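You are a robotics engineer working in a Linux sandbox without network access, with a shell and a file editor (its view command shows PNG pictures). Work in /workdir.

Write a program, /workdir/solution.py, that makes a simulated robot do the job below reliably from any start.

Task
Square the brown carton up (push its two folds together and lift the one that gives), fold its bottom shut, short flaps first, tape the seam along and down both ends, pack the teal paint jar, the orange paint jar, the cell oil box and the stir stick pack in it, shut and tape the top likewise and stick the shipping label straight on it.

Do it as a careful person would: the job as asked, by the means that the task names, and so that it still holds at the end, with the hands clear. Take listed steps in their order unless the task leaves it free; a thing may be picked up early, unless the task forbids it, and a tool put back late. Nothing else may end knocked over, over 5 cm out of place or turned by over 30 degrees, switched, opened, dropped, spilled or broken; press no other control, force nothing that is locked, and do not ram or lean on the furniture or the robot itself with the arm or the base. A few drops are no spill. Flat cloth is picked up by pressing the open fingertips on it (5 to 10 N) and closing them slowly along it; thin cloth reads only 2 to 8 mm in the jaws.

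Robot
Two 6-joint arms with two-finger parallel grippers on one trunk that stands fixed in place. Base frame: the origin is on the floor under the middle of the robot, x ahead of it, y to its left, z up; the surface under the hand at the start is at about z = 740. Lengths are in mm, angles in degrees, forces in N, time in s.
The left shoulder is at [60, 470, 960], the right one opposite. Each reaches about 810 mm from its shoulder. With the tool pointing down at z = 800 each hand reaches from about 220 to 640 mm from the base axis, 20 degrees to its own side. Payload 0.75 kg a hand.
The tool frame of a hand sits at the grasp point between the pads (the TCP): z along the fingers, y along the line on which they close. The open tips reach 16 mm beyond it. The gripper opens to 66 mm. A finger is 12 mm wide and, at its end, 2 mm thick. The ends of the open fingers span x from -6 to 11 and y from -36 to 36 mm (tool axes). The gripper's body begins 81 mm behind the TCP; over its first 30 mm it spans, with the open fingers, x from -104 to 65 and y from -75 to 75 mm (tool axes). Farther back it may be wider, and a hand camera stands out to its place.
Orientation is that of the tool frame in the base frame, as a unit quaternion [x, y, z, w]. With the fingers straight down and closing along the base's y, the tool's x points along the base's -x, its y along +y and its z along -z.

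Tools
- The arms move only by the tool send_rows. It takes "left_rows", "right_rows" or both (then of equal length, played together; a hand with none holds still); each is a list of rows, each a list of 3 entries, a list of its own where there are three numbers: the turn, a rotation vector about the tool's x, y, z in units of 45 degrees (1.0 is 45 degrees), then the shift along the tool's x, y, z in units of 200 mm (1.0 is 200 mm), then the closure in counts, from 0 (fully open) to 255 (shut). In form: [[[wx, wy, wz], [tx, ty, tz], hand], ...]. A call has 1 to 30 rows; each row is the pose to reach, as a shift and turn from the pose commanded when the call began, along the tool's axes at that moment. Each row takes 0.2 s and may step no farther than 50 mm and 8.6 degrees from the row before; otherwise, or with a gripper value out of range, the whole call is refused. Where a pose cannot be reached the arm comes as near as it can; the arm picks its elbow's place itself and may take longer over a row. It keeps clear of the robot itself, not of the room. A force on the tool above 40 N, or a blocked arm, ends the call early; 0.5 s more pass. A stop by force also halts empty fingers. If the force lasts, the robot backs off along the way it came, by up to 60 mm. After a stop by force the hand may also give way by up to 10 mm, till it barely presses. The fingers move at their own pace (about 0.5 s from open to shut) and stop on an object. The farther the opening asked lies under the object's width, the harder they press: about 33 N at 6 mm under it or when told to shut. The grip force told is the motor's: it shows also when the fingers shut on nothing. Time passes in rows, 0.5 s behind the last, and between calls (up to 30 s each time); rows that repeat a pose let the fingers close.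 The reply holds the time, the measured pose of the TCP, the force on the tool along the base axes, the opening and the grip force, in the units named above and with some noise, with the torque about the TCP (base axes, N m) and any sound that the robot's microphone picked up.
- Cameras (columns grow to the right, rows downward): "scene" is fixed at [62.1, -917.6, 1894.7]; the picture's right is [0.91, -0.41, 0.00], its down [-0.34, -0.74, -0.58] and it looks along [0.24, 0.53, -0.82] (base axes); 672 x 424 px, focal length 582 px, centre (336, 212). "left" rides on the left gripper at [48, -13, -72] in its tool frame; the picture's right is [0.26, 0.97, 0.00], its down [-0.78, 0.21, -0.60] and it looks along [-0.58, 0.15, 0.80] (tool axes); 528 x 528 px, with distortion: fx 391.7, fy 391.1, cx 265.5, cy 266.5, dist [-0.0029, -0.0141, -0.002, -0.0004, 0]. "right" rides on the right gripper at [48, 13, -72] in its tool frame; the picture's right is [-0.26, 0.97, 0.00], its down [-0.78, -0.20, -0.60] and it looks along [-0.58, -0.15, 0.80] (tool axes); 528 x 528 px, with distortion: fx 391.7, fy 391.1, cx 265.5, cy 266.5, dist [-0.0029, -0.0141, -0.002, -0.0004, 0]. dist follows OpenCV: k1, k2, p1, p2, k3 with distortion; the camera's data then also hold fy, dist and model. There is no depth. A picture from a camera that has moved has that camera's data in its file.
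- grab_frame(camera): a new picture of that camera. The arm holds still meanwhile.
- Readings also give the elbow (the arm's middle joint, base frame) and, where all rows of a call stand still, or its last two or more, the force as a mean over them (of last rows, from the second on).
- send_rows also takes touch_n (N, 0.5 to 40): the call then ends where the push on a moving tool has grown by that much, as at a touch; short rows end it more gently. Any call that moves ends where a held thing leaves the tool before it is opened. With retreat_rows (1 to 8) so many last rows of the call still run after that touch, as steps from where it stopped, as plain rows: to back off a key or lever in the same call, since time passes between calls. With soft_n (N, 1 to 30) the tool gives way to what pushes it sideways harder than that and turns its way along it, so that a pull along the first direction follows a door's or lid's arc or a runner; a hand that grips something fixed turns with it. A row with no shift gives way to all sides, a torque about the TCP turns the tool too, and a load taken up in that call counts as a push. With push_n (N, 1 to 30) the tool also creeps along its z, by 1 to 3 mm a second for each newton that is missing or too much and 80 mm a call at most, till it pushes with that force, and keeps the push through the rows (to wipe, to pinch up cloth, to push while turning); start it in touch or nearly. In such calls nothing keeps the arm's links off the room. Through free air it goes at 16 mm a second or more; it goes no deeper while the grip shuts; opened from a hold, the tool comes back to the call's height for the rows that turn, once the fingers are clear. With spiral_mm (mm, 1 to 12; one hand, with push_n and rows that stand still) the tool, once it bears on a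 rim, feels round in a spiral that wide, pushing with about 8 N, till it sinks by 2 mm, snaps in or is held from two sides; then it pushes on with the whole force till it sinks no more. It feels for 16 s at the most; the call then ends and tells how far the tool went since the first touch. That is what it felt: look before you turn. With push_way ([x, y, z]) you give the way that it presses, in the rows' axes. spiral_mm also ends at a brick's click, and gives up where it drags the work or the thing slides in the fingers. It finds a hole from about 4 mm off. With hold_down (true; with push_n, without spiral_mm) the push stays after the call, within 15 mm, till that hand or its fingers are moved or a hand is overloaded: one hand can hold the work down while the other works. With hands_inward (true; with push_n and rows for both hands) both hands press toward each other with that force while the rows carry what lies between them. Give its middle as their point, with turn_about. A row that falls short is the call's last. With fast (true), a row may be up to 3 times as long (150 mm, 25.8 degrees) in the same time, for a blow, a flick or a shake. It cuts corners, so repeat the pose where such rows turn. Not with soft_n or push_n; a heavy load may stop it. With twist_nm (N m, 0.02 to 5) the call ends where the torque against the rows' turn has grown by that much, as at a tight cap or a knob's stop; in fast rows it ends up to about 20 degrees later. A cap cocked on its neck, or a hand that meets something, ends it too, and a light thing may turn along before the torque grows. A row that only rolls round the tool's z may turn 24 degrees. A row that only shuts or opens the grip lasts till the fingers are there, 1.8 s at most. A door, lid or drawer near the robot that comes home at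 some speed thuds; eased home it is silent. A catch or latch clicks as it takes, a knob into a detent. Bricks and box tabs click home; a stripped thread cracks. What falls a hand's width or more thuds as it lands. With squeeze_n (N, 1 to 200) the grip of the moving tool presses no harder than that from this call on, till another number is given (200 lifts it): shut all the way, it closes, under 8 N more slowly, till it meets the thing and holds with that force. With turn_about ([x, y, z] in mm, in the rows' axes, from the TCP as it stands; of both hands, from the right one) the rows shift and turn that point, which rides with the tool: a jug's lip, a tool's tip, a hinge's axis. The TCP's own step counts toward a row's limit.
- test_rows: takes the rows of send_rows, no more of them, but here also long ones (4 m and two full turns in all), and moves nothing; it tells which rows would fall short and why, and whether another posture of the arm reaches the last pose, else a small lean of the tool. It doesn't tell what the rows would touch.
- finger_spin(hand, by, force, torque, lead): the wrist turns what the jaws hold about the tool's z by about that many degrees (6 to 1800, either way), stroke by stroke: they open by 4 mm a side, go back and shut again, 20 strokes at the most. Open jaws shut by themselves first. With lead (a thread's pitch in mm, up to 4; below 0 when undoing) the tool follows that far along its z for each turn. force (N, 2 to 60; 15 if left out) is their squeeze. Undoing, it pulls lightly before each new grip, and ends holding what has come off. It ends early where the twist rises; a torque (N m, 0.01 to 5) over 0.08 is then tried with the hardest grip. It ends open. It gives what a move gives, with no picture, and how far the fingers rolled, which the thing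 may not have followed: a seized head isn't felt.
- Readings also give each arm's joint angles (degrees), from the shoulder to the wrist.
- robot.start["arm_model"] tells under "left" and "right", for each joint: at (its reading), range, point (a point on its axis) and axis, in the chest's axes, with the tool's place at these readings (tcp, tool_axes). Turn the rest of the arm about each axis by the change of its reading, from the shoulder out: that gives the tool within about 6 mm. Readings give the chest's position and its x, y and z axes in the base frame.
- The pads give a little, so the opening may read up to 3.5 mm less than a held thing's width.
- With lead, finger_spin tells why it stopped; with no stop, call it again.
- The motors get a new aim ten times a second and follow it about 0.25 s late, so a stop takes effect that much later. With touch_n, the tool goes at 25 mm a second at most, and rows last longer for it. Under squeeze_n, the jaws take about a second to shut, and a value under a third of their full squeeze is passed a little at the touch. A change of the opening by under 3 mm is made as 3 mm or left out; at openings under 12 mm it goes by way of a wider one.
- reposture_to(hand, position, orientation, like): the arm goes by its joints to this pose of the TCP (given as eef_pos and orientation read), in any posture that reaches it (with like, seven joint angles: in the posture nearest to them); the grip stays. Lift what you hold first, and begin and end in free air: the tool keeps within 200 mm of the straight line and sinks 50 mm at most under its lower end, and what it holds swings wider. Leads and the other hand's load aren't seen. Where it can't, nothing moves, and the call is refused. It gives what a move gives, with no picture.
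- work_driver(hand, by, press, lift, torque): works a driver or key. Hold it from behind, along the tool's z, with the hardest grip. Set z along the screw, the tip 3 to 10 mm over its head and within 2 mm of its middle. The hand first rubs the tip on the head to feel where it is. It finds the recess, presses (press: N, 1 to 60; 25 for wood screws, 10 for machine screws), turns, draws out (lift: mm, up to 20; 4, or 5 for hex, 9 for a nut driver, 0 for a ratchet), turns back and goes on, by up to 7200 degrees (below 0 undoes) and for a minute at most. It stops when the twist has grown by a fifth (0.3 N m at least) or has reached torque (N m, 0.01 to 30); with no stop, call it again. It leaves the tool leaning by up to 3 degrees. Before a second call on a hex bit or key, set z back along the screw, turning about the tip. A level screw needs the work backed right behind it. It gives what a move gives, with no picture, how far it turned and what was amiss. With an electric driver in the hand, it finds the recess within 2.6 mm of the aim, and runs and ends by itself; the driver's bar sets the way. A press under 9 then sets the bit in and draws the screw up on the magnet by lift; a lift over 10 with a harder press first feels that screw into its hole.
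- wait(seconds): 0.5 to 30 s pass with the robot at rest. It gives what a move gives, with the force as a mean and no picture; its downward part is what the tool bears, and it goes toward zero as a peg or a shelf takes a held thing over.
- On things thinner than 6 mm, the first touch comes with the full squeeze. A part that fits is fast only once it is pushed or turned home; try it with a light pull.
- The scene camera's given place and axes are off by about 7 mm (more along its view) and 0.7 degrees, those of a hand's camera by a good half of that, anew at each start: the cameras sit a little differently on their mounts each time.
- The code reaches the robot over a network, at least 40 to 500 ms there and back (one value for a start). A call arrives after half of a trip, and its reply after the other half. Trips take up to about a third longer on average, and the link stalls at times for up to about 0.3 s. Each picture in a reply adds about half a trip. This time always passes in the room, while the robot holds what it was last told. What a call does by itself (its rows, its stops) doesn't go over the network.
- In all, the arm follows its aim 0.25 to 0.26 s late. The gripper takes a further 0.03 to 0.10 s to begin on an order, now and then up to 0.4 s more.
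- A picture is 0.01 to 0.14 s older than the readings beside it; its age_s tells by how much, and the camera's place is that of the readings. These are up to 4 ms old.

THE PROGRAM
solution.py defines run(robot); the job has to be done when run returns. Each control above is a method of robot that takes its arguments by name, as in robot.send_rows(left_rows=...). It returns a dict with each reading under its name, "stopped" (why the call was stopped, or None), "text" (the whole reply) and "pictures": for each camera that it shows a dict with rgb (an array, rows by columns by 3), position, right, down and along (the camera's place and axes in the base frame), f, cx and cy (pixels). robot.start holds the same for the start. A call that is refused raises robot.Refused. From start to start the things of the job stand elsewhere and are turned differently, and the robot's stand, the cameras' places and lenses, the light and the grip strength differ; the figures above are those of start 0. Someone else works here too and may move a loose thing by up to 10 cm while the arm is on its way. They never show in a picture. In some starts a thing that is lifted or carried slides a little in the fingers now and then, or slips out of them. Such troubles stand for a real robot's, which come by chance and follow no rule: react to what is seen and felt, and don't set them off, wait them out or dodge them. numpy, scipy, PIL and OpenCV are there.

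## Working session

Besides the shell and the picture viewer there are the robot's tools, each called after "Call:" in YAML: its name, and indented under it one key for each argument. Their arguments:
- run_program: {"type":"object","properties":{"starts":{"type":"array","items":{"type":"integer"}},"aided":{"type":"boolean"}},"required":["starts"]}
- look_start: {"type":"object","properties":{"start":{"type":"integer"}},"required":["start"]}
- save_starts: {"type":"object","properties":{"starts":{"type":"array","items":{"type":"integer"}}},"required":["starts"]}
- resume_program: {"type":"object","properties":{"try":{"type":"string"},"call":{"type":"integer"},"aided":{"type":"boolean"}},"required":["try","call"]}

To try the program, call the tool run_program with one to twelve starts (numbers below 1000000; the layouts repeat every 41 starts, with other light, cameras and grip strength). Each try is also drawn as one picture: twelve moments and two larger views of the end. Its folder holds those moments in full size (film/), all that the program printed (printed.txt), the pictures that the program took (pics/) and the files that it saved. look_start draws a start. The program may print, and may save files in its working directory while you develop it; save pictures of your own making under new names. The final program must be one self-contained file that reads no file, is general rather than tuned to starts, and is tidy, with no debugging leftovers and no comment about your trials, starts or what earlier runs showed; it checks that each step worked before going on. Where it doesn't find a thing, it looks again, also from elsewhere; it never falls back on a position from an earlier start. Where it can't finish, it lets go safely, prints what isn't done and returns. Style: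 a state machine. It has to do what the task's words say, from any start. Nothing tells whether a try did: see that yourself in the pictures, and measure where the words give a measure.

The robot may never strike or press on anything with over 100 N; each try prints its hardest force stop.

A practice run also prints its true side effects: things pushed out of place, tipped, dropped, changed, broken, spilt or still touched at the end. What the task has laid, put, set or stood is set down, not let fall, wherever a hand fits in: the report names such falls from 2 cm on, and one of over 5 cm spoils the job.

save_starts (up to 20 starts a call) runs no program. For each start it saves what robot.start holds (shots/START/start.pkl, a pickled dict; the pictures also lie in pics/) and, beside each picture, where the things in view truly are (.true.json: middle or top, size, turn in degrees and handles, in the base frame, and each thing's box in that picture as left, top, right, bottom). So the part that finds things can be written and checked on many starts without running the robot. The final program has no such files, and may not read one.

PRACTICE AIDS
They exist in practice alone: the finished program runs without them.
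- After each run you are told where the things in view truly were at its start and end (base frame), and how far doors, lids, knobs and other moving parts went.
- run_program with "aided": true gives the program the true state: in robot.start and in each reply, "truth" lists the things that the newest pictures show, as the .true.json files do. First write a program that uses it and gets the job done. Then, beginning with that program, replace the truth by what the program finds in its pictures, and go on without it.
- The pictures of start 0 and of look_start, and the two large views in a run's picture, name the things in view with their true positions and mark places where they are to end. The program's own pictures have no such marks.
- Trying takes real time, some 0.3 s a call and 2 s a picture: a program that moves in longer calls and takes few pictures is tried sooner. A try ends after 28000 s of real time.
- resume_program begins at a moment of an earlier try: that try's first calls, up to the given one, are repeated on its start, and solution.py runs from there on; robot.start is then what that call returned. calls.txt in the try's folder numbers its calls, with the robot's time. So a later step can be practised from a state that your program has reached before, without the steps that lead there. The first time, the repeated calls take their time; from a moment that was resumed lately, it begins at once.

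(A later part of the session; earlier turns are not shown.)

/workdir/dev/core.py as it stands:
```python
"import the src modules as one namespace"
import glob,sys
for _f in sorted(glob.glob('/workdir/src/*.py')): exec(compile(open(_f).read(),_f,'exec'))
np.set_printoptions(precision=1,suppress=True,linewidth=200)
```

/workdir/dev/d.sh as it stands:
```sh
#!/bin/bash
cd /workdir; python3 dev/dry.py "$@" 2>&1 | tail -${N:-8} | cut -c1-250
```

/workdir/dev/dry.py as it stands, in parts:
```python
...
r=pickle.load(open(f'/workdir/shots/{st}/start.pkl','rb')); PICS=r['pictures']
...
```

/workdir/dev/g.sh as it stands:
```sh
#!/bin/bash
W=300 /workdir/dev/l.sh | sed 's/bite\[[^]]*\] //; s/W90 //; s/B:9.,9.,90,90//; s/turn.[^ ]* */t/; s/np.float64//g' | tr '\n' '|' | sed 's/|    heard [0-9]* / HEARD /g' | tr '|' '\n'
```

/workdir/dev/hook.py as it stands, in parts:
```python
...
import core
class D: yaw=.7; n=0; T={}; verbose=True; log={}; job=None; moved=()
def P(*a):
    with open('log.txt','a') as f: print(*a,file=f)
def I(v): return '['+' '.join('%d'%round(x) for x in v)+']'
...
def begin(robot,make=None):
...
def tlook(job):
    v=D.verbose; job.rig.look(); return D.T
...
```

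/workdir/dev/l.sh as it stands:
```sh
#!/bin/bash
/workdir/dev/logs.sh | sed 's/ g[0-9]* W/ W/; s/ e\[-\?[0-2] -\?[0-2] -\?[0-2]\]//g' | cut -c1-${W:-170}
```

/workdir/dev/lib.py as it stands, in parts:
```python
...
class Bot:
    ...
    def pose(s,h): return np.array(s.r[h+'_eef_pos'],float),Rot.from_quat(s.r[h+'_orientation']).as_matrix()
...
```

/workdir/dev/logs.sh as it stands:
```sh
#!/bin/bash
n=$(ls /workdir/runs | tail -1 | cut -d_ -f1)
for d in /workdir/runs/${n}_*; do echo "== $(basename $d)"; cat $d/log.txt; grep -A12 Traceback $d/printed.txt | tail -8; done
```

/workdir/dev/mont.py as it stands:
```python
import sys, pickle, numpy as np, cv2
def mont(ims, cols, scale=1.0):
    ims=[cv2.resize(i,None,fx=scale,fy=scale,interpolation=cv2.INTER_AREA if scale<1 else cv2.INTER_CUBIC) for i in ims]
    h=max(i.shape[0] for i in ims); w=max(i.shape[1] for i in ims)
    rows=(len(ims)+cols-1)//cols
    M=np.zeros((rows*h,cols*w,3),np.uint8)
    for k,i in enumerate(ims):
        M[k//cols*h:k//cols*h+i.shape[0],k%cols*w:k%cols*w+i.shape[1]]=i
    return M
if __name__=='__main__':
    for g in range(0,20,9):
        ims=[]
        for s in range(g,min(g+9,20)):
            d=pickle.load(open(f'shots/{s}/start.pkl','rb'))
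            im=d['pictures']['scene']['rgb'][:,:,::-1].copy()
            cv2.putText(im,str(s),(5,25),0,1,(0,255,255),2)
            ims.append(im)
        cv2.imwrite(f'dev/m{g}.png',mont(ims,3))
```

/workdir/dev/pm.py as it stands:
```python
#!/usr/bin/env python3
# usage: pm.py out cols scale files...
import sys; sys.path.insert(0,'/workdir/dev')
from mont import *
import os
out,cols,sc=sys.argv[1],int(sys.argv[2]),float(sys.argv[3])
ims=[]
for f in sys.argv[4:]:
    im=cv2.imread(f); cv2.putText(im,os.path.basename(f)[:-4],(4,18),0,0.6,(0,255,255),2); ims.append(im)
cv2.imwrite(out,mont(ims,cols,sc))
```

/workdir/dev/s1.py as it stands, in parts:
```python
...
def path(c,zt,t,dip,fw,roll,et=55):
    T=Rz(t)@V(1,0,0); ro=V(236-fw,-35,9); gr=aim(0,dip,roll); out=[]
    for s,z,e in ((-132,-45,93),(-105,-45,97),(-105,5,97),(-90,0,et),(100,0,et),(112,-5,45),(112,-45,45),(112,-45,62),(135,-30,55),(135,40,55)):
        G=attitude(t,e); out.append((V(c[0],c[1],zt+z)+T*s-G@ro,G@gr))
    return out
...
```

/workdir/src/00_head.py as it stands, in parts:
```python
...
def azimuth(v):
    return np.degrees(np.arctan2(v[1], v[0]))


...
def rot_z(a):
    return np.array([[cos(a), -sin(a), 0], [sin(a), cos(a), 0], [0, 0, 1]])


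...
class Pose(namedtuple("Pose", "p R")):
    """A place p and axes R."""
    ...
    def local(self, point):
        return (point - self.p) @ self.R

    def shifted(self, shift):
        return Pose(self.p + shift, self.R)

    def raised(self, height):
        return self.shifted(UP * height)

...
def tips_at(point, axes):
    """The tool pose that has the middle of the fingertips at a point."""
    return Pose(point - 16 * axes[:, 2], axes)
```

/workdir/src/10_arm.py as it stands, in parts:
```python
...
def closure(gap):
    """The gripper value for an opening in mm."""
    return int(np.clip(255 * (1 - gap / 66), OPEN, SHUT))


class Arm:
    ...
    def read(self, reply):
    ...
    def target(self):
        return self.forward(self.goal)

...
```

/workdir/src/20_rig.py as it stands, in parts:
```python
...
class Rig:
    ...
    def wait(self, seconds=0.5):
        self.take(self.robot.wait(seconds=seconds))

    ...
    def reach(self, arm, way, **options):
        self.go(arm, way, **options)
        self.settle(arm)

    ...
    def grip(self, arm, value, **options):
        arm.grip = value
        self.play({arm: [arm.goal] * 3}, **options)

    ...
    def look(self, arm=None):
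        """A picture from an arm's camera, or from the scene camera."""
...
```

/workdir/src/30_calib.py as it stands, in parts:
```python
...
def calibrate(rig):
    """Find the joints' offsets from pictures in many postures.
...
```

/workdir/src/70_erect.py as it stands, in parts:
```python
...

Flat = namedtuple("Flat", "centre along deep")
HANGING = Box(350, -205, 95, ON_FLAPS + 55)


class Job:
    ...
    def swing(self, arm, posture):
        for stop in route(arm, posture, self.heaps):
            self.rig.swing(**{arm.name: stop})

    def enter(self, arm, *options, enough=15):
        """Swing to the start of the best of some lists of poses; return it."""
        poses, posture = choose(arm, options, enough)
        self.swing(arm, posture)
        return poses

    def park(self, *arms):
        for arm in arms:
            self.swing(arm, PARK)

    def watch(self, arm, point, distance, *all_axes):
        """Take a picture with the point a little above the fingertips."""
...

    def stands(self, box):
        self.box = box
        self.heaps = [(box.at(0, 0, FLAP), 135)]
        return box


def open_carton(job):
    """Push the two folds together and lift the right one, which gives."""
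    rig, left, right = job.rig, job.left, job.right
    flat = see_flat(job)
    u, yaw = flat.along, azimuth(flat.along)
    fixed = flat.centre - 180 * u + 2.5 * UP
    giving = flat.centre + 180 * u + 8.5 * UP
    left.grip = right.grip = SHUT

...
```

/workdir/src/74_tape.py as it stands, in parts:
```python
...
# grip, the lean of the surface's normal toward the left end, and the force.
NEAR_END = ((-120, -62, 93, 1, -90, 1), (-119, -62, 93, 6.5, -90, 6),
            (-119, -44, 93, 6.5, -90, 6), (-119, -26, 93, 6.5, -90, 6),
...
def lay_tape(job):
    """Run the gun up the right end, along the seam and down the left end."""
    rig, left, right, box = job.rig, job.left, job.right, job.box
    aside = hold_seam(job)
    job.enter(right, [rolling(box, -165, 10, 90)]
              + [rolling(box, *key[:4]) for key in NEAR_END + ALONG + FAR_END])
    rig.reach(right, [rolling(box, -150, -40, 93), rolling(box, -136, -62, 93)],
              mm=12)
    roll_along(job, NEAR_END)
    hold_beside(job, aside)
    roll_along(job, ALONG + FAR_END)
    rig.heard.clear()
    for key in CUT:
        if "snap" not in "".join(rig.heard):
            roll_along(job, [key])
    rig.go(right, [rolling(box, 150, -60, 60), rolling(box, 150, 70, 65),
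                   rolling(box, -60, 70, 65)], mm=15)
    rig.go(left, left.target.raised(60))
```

View /tmp/m.png

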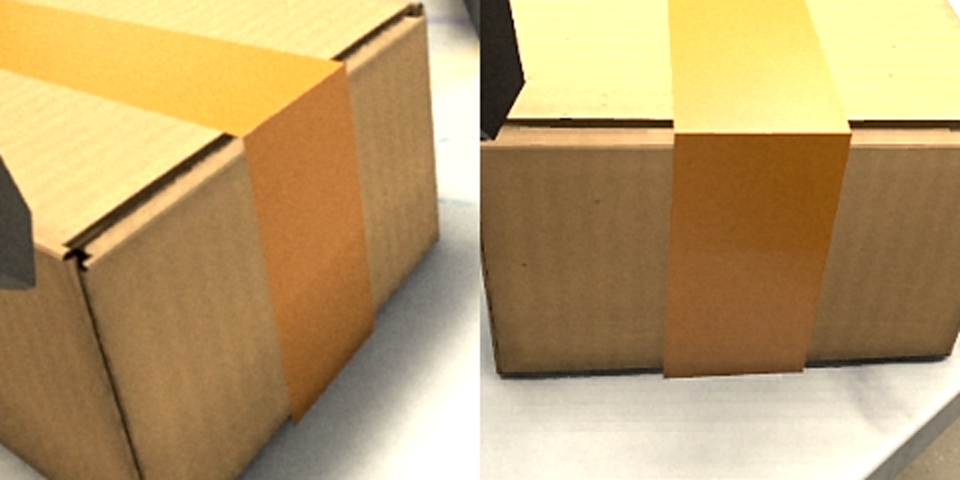

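```bash
cd /workdir && sed -i 's/NEAR_END = ((-120, -62, 93, 1, -90, 1)/NEAR_END = ((-120, -66, 93, 1, -90, 1)/; s/rolling(box, -136, -62, 93)/rolling(box, -136, -64, 93)/' src/74_tape.py && cat > dev/exp.py <<'EOF'
from hook import *
def run(robot):
    j=begin(robot); rig=j.rig; L,R=rig.arms; D.verbose=False
    box=j.stands(Box(373,-116,147,ON_BOTTOM))
    def note(s,cam=None):
        rig.look(cam); t=D.T['shipping label']; c=vec(*t['centre']); P(s,D.n,'age',D.n-t['n'],I(c),'box',I((c-box.centre)@np.c_[box.along,box.across,UP]),'hand',I(L.pose.local(c)),'yaw %.0f tilt %d'%(t['yaw'],t['tilt']),t['foot_top_z'],'F',I(L.force),'g',L.gap)
    lab=Pose(vec(574.5,129,815),rot_z(0)); L.grip=closure(24)
    bite=tips_at(lab.at((-41,0,-1)),aim(0,20,0))
    def way(roll):
        b=tips_at(lab.at((-41,0,-1)),aim(0,20,roll)); d=lab.R[:,0]
        return [b.shifted(-40*d+60*UP),b.shifted(-35*d),b,b.shifted(-10*d+25*UP),b.shifted(-40*d+100*UP)]+[tips_at(box.at(41,-34,h),box.aim(180,20,roll)) for h in (75,45,25,12,5)]
    ps=j.enter(L,way(90),way(-90)); rig.reach(L,ps[1]); rig.go(L,ps[2],mm=8,relax=False); note('at',L)
    rig.grip(L,SHUT); note('shut',L); rig.go(L,ps[3],mm=5); note('peel'); rig.go(L,ps[4],mm=10); note('up',L)
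    rig.reach(L,ps[5],mm=20); R.grip=OPEN; j.watch(R,box.at(0,-34,20),250,*[box.aim(az,dip,0) for az in (-90,-70) for dip in (50,60)]); note('over',R)
    for p in ps[6:]: rig.go(L,p,mm=6,relax=False); note('down',R)
    rig.wait()
EOF
dev/d.sh 098_start7 631
```

```text
dry end 654
```

Call:
resume_program:
  try: "098_start7"
  call: 631
  aided: true

```text
start 7: the program ran to its end; ended at 1311 s after 24 calls; force stops 0; side effects: kit label is still touched; picture: runs/100_start7/film.png
truly, at the start (base frame, mm): brown carton middle [393.0, -88.0, 742.0], turned -87.0 degrees; teal paint jar middle [440.0, 258.0, 769.0], turned -91.0 degrees; brown carton inside top [349.0, -90.0, 818.0], turned -87.0 degrees; orange paint jar middle [438.0, 158.0, 769.0], turned -91.0 degrees; cell oil box middle [341.0, 275.0, 766.0], turned -91.0 degrees; stir stick pack middle [339.0, 172.0, 761.0], turned -91.0 degrees; shipping label middle [576.0, 122.0, 815.0], turned -91.0 degrees; order board middle [384.0, 209.0, 744.0], turned -91.0 degrees; brown carton left bottom flap middle [307.0, -62.0, 748.0], turned to 0.0 degrees (shut 90.0, open 0.0); brown carton front bottom flap middle [305.0, -92.0, 742.0], turned to 0.0 degrees (shut 90.0, open 0.0); brown carton left wall middle [392.0, -58.0, 748.0], turned to 2.0 degrees (shut 90.0, open 0.0); brown carton back bottom flap middle [312.0, -242.0, 751.0], turned to 0.0 degrees (shut 90.0, open 0.0); brown carton back wall middle [401.0, -238.0, 751.0], turned to 178.0 degrees (shut 90.0, open 0.0); brown carton left top flap middle [477.0, -53.0, 748.0], turned to 0.0 degrees (shut 90.0, open 0.0); brown carton front top flap middle [482.0, -83.0, 742.0], turned to 0.0 degrees (shut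 90.0, open 0.0); brown carton right bottom flap middle [318.0, -272.0, 744.0], turned to -0.0 degrees (shut 90.0, open 0.0)
truly, at the end (base frame, mm): brown carton middle [415.0, -56.0, 792.0], turned -34.0 degrees; shipping label middle [348.0, -149.0, 852.0], turned -124.0 degrees; brown carton back top flap middle [350.0, -151.0, 843.0], turned to 90.4 degrees (shut 90.0, open 0.0); brown carton left wall middle [283.0, -59.0, 792.0], turned to 90.0 degrees (shut 90.0, open 0.0); brown carton front top flap middle [394.0, -87.0, 843.0], turned to 90.5 degrees (shut 90.0, open 0.0); brown carton back wall middle [328.0, -183.0, 792.0], turned to 90.0 degrees (shut 90.0, open 0.0); brown carton right top flap middle [429.0, -158.0, 837.0], turned to 92.5 degrees (shut 90.0, open 0.0); brown carton right wall middle [460.0, -179.0, 792.0], turned to 90.0 degrees (shut 90.0, open 0.0); order board middle [384.0, 209.0, 744.0], turned -91.0 degrees; red tape gun middle [455.0, -571.0, 777.0], turned -2.0 degrees; label feeder middle [602.0, 121.0, 777.0], turned -91.0 degrees; tape gun board middle [452.0, -590.0, 744.0], turned -104.0 degrees
truly, parts that move: brown carton left bottom flap turns from 90 (shut) to 0 (open) degrees: 0 at the start, 0 to 0 on the way, 0 at the end; brown carton front bottom flap turns from 90 (shut) to 0 (open) degrees: 0 at the start, 0 to 0 on the way, 0 at the end; brown carton left wall turns from 90 (shut) to 0 (open) degrees: 2 at the start, 2 to 90 on the way, 90 at the end; brown carton back bottom flap turns from 90 (shut) to 0 (open) degrees: 0 at the start, 0 to 0 on the way, 0 at the end; brown carton back wall turns from 90 (shut) to 0 (open) degrees: 178 at the start, 90 to 178 on the way, 90 at the end; brown carton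 left top flap turns from 90 (shut) to 0 (open) degrees: 0 at the start, 0 to 92.8 on the way, 92.8 at the end; brown carton front top flap turns from 90 (shut) to 0 (open) degrees: 0 at the start, 0 to 90.5 on the way, 90.5 at the end; brown carton right bottom flap turns from 90 (shut) to 0 (open) degrees: -0 at the start, -0 to -0 on the way, -0 at the end
```

```bash
cd /workdir && W=200 dev/l.sh | sed 's/np.float64//g'; d=$(ls -d runs/* | tail -1); python3 dev/pm.py /tmp/m.png 5 0.55 $d/L*t.png
```

```text
== 100_start7
resumed from /workdir/runs/098_start7/states.bin 631 dist 0.4
at 636 age 0 [574 129 815] box [-36 315 -32] hand [-1 15 53] yaw -90 tilt 0 [814.0, 816.0] F [-6 6 4] g 24.0
shut 638 age 0 [574 129 818] box [-36 315 -28] hand [-1 15 53] yaw -90 tilt 0 [815.0, 822.0] F [-9 7 8] g 2.0
peel 640 age 0 [561 129 830] box [-25 308 -16] hand [-1 5 55] yaw -90 tilt 16 [815.0, 846.0] F [7 -8 -7] g 0.2
up 642 age 0 [525 129 892] box [6 289 46] hand [-1 -10 53] yaw -90 tilt 35 [863.0, 922.0] F [6 -8 -5] g 0.2
over 646 age 0 [345 -140 900] box [11 -35 54] hand [-2 -10 51] yaw -123 tilt 35 [870.0, 930.0] F [-1 10 3] g 0.2
down 648 age 0 [345 -140 874] box [11 -35 28] hand [-1 -8 51] yaw -123 tilt 33 [844.0, 903.0] F [0 -3 3] g 0.2
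down 650 age 0 [349 -142 863] box [6 -35 16] hand [-2 4 52] yaw -123 tilt 19 [844.0, 881.0] F [0 5 3] g 0.2
down 652 age 0 [350 -144 857] box [4 -36 10] hand [-1 9 52] yaw -123 tilt 12 [844.0, 869.0] F [-2 10 3] g 0.2
down 654 age 0 [350 -145 852] box [4 -37 6] hand [-2 13 51] yaw -123 tilt 1 [844.0, 860.0] F [-2 9 4] g 0.2
```

View /tmp/m.png

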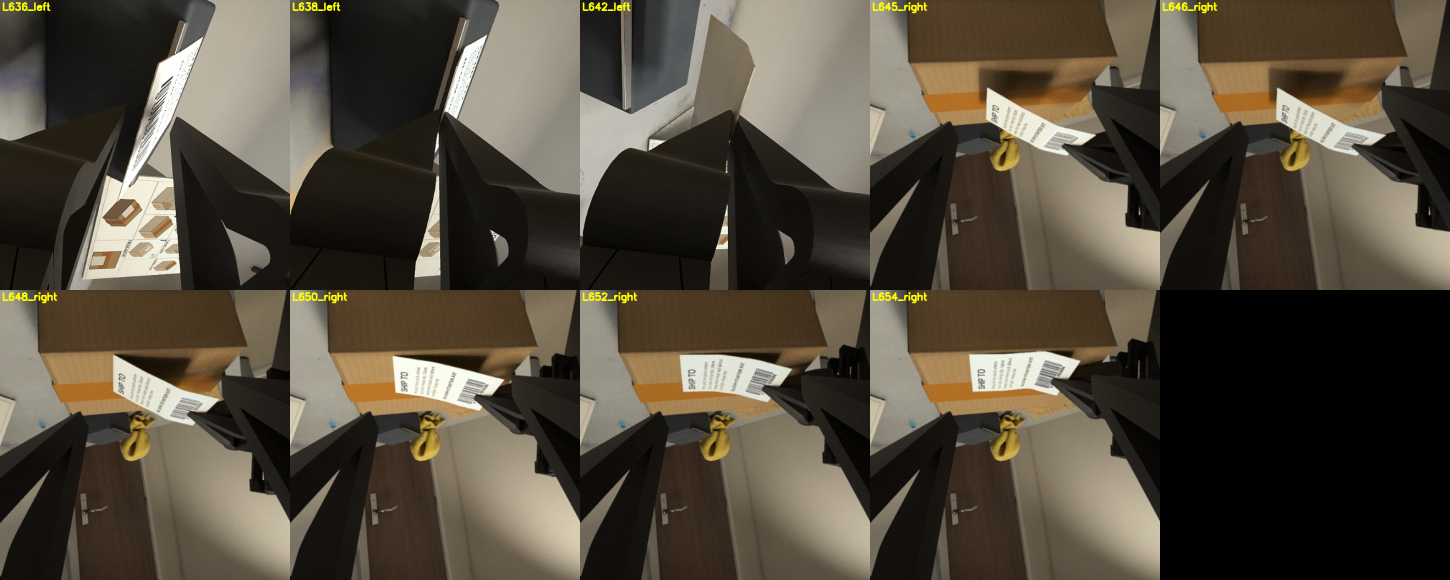

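```bash
cd /workdir && cat > src/78_label.py <<'EOF'
# ---------------------------------------------------------------- the label

LABEL_LINE = -34        # beside the seam, on the near flap


def label_way(box, off, roll):
    """The hand's way that lets the label's free end touch first and then lays
    the rest down taut. The fingers point off the label's length by an angle."""
    return [tips_at(box.at(s, LABEL_LINE, h), box.aim(180 + off, 20, roll))
            for s, h in ((26, 80), (26, 47), (33, 32), (38, 18), (41, 5))]


def take_label(job):
    """Pinch the end that stands out from the feeder and peel the label off."""
    rig, left = job.rig, job.left
    label = see_label(job)
    along = label.R[:, 0]

    def way(off, roll):
        bite = tips_at(label.at((-41, 0, -1)),
                       aim(azimuth(along) + off, 20, roll))
        return [bite.shifted(up * UP - back * along) for back, up in (
            (40, 60), (35, 0), (0, 0), (10, 25), (30, 115))
        ] + label_way(job.box, off, roll)

    left.grip = closure(24)
    grips = [(off, roll) for off in (0, -15, -30, -45) for roll in (90, -90)]
    options = [way(*grip) for grip in grips]
    poses = job.enter(left, *options, enough=8)
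    job.label_grip = grips[[o is poses for o in options].index(True)]
    rig.reach(left, poses[1])
    rig.go(left, poses[2], mm=8, relax=False)
    rig.grip(left, SHUT)
    rig.go(left, poses[3], mm=5)
    rig.go(left, poses[4], mm=10)


def lay_label(job):
    rig, left = job.rig, job.left
    poses = label_way(job.box, *job.label_grip)
    rig.reach(left, poses[0], mm=20)
    rig.go(left, poses[1:], mm=5, relax=False)


def rub_label(job):
    """Rub the label down; the left hand lets go once the far end is fast."""
    rig, left, right, box = job.rig, job.left, job.right, job.box

    def at(s, h, roll):
        return tips_at(box.at(s, LABEL_LINE, h), box.aim(0, 64, roll))

    def rub(s):
        rig.go(right, tips_at(box.at(s, LABEL_LINE, 2), axes), mm=8,
               push={right: -9 * UP}, relax=False)

    right.grip = closure(52)
    poses = job.enter(right, *[
        [at(-48, 50, roll), at(-48, 8, roll), at(50, 2, roll)]
        for roll in (0, 180)])
    axes = poses[0].R
    rig.reach(right, poses[1], mm=15)
    rub(-48)
    rub(-15)
    rig.grip(left, closure(10))
    rig.go(left, [left.target.shifted(40 * box.along + 4 * UP),
                  left.target.shifted(90 * box.along + 60 * UP)], mm=8)
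    job.park(left)
    rub(50)
    rig.go(right, right.target.raised(15))
    rig.grip(right, closure(16))
    rub(50)
    rub(-48)
    rig.go(right, poses[0])


EOF
cat >> dev/hook.py <<'EOF'
def t_label(job):
    t=tlook(job)['shipping label']; return Pose(vec(*t['centre']),rot_z(t['yaw']+90))
core.see_label=t_label
EOF
cat > dev/exp.py <<'EOF'
from hook import *
def run(robot):
    j=begin(robot); rig=j.rig; L,R=rig.arms; D.verbose=False
    box=j.stands(Box(373,-116,147,ON_BOTTOM))
    def note(s,cam=None):
        rig.look(cam); t=D.T['shipping label']; c=vec(*t['centre']); P(s,D.n,'age',D.n-t['n'],'box',I((c-box.centre)@np.c_[box.along,box.across,UP]),'yaw %.0f tilt %d'%(t['yaw'],t['tilt']),t['foot_top_z'],I(D.T['back wall']['centre']))
    take_label(j); lay_label(j); note('laid'); rub_label(j); R.grip=OPEN
    j.watch(R,box.at(0,-34,0),230,*[box.aim(az,dip,0) for az in (-90,-70) for dip in (80,70)]); note('done'); j.park(R)
EOF
dev/d.sh 098_start7 631
```

```text
dry end 660
```

Call:
resume_program:
  try: "098_start7"
  call: 631
  aided: true

```text
start 7: the program ran to its end; ended at 1353 s after 30 calls; force stops 0; side effects: none; picture: runs/101_start7/film.png
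truly, at the start (base frame, mm): brown carton middle [393.0, -88.0, 742.0], turned -87.0 degrees; teal paint jar middle [440.0, 258.0, 769.0], turned -91.0 degrees; brown carton inside top [349.0, -90.0, 818.0], turned -87.0 degrees; orange paint jar middle [438.0, 158.0, 769.0], turned -91.0 degrees; cell oil box middle [341.0, 275.0, 766.0], turned -91.0 degrees; stir stick pack middle [339.0, 172.0, 761.0], turned -91.0 degrees; shipping label middle [576.0, 122.0, 815.0], turned -91.0 degrees; order board middle [384.0, 209.0, 744.0], turned -91.0 degrees; brown carton left bottom flap middle [307.0, -62.0, 748.0], turned to 0.0 degrees (shut 90.0, open 0.0); brown carton front bottom flap middle [305.0, -92.0, 742.0], turned to 0.0 degrees (shut 90.0, open 0.0); brown carton left wall middle [392.0, -58.0, 748.0], turned to 2.0 degrees (shut 90.0, open 0.0); brown carton back bottom flap middle [312.0, -242.0, 751.0], turned to 0.0 degrees (shut 90.0, open 0.0); brown carton back wall middle [401.0, -238.0, 751.0], turned to 178.0 degrees (shut 90.0, open 0.0); brown carton left top flap middle [477.0, -53.0, 748.0], turned to 0.0 degrees (shut 90.0, open 0.0); brown carton front top flap middle [482.0, -83.0, 742.0], turned to 0.0 degrees (shut 90.0, open 0.0); brown carton right bottom flap middle [318.0, -272.0, 744.0], turned to -0.0 degrees (shut 90.0, open 0.0)
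truly, at the end (base frame, mm): shipping label middle [374.0, -156.0, 845.0], turned -120.0 degrees; red tape gun middle [455.0, -571.0, 777.0], turned -2.0 degrees; tape gun board middle [452.0, -590.0, 744.0], turned -104.0 degrees; brown carton back top flap middle [373.0, -159.0, 843.0], turned to 90.3 degrees (shut 90.0, open 0.0); brown carton right top flap middle [452.0, -161.0, 838.0], turned to 91.6 degrees (shut 90.0, open 0.0); brown carton back wall middle [354.0, -192.0, 792.0], turned to 90.0 degrees (shut 90.0, open 0.0)
truly, parts that move: brown carton left bottom flap turns from 90 (shut) to 0 (open) degrees: 0 at the start, 0 to 0 on the way, 0 at the end; brown carton front bottom flap turns from 90 (shut) to 0 (open) degrees: 0 at the start, 0 to 0 on the way, 0 at the end; brown carton left wall turns from 90 (shut) to 0 (open) degrees: 2 at the start, 2 to 90 on the way, 90 at the end; brown carton back bottom flap turns from 90 (shut) to 0 (open) degrees: 0 at the start, 0 to 0 on the way, 0 at the end; brown carton back wall turns from 90 (shut) to 0 (open) degrees: 178 at the start, 90 to 178 on the way, 90 at the end; brown carton left top flap turns from 90 (shut) to 0 (open) degrees: 0 at the start, 0 to 92.8 on the way, 92.7 at the end; brown carton front top flap turns from 90 (shut) to 0 (open) degrees: 0 at the start, 0 to 90.5 on the way, 90.4 at the end; brown carton right bottom flap turns from 90 (shut) to 0 (open) degrees: -0 at the start, -0 to -0 on the way, -0 at the end
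```

```bash
cd /workdir && W=200 dev/l.sh | sed 's/np.float64//g'; d=$(ls -d runs/* | tail -1); python3 dev/pm.py /tmp/m.png 1 0.8 $d/L*t.png
```

```text
== 101_start7
resumed from /workdir/runs/098_start7/states.bin 631 dist 0.4
laid 642 age 0 box [1 -34 6] yaw -122 tilt 2 [844.0, 861.0] [330 -178 792]
done 660 age 0 box [-22 -28 -2] yaw -119 tilt 0 [844.0, 845.0] [356 -188 792]
```

View /tmp/m.png

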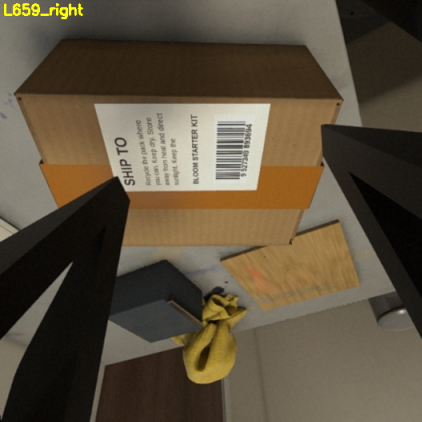

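```bash
cd /workdir && python3 - <<'EOF'
import sys,cv2; sys.path.insert(0,'dev')
from mont import mont
ims=[]
for s in (0,3,5,9,12,17,22,27,30,33,34,38):
    im=cv2.imread(f'shots/{s}/pics/000_scene.png')[50:424,130:672].copy(); cv2.putText(im,str(s),(4,40),0,1.4,(0,255,255),3); ims.append(im)
cv2.imwrite('/tmp/m.png',mont(ims,4,.66))
EOF
```

```text
(no output)
```

View /tmp/m.png

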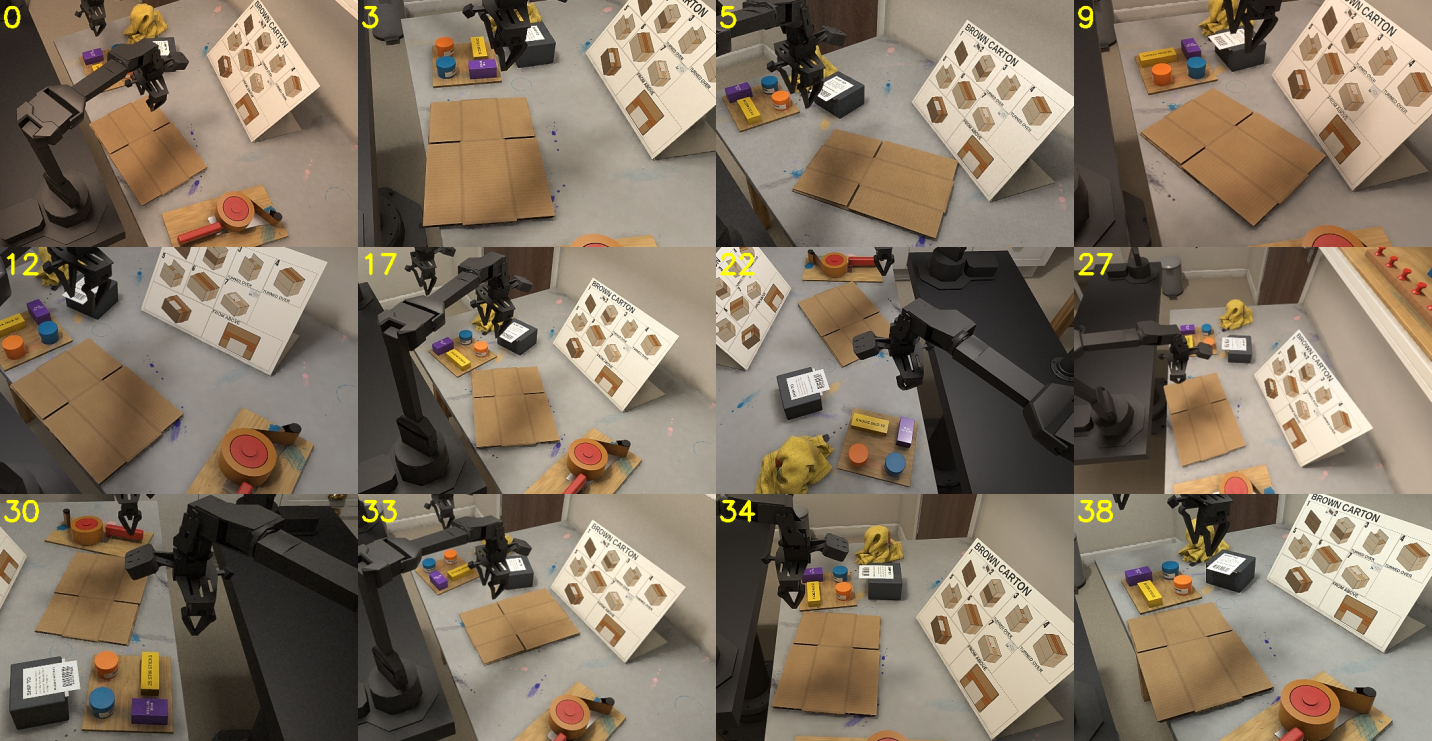

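```bash
cd /workdir && for d in runs/*; do n=$(ls $d/L0[0-6]*t.pkl 2>/dev/null | wc -l); [ $n -ge 25 ] && echo -n "$(basename $d):$n "; done; echo; cat dev/caltest.py | head -30; du -sh runs; df -h /workdir | tail -1
```

```text
056_start7:30 057_start7:30 
import sys,json,time,pickle; sys.path.insert(0,'/workdir/dev')
from core import *
import core
def views(run):
    out=[]; A={h:Arm(h) for h in('left','right')}
    for l in map(json.loads,open(run+'/looks.jsonl')):
        f=f"{run}/L{l['n']:03d}_{l['cam']}"; pic=json.load(open(f+'.json')); pic['rgb']=cv2.imread(f+'.png')[:,:,::-1]
        a=A.get(l['cam'])
        if a: a.read(l['r'])
        v=View(pic,a)
        if a:
            # readings were those of the move before: take the nominal mount and back out the pose
            v.f=f
        out.append(v)
    for a in A.values():
        vs=[v for v in out if v.arm is a]; m=Pose(np.median([v.mount.p for v in vs],0),vs[0].mount.R@turn(np.median([rotvec(vs[0].mount.R.T@v.mount.R) for v in vs],0)))
        for v in vs: v.raw=a.nearby(v.raw,v.pose.then(m.inverse())); v.mount=m
    return out,A
def tcp_err(A,vs,e1,e2):
    o=[]
    for k,a in enumerate(A.values()):
        d=[norm(a.forward(v.raw+e1[12*k:12*k+6]).p-a.forward(v.raw+e2[12*k:12*k+6]).p) for v in vs if v.arm is a]; o+=[np.mean(d),np.max(d)]
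    return np.array(o)
if __name__=='__main__':
  np.set_printoptions(precision=2)
  f0=core.features; C={}
  core.features=lambda v:C.setdefault(id(v),None) or C.__setitem__(id(v),f0(v)) or C[id(v)]
  for s in (7,0,12):
    C.clear(); vs,A=views(f'/workdir/runs/054_start{s}'); t=time.time(); e,sd,inl=adjust(vs)
    print(s,len(vs),'inl %.2f %.0fs'%(inl,time.time()-t),'\n L',e[:12],'\n R',e[12:24],'\n S',e[24:],'sd',sd[24:]); pickle.dump(e,open(f'/workdir/runs/054_start{s}/cal.pkl','wb'))
565M	runs
/dev/vda        252G  2.3G   79G   3% /
```

```bash
cd /workdir && python3 - <<'EOF'
s=open('src/70_erect.py').read()
i=s.index("def open_carton")
job=s[:i]; rest=s[i:]
job=job.replace('''Flat = namedtuple("Flat", "centre along deep")
HANGING = Box(350, -205, 95, ON_FLAPS + 55)
''','''OVERVIEW = {"left": (30, 58), "right": (-18, 18, 48)}
''').replace('''    def stands(self''','''    def survey(self, *arms):
        """Pictures of the table from high up, and from the scene camera."""
        views = []
        for arm in arms:
            arm.grip = OPEN
            for waist in OVERVIEW[arm.name]:
                self.swing(arm, vec(waist, -17, 90, 0, 106, 0))
                views.append(self.rig.look(arm))
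            self.park(arm)
        return views + [self.rig.look()]

    def stands(self''')
open('src/65_job.py','w').write(job)
open('src/70_erect.py','w').write('''# ---------------------------------------------------------------- erecting

Flat = namedtuple("Flat", "centre along deep")
HANGING = Box(350, -205, 95, ON_FLAPS + 55)


'''+rest)
EOF
cat > dev/exp.py <<'EOF'
from hook import *
def run(robot):
    j=begin(robot); rig=j.rig; L,R=rig.arms; D.verbose=False; D.yaw=0
    a0=core.adjust
    def a(v): r=a0(v); P('agree %.2f'%r[2],'sd %.2f'%r[1][[0,3,4,12,15,16]].max(),r[0]); return r
    core.adjust=a
    vs=calibrate(rig); pickle.dump([(v.arm and v.arm.name,v.pose) for v in vs],open('cal.pkl','wb'))
    j.survey(L,R); rig.wait(); pickle.dump(D.T,open('T.pkl','wb')); P(D.n)
EOF
sed -i 's/class D: yaw=.7;/class D: yaw=0;/' dev/hook.py; dev/d.sh 7
```

```text
dry end 83
```

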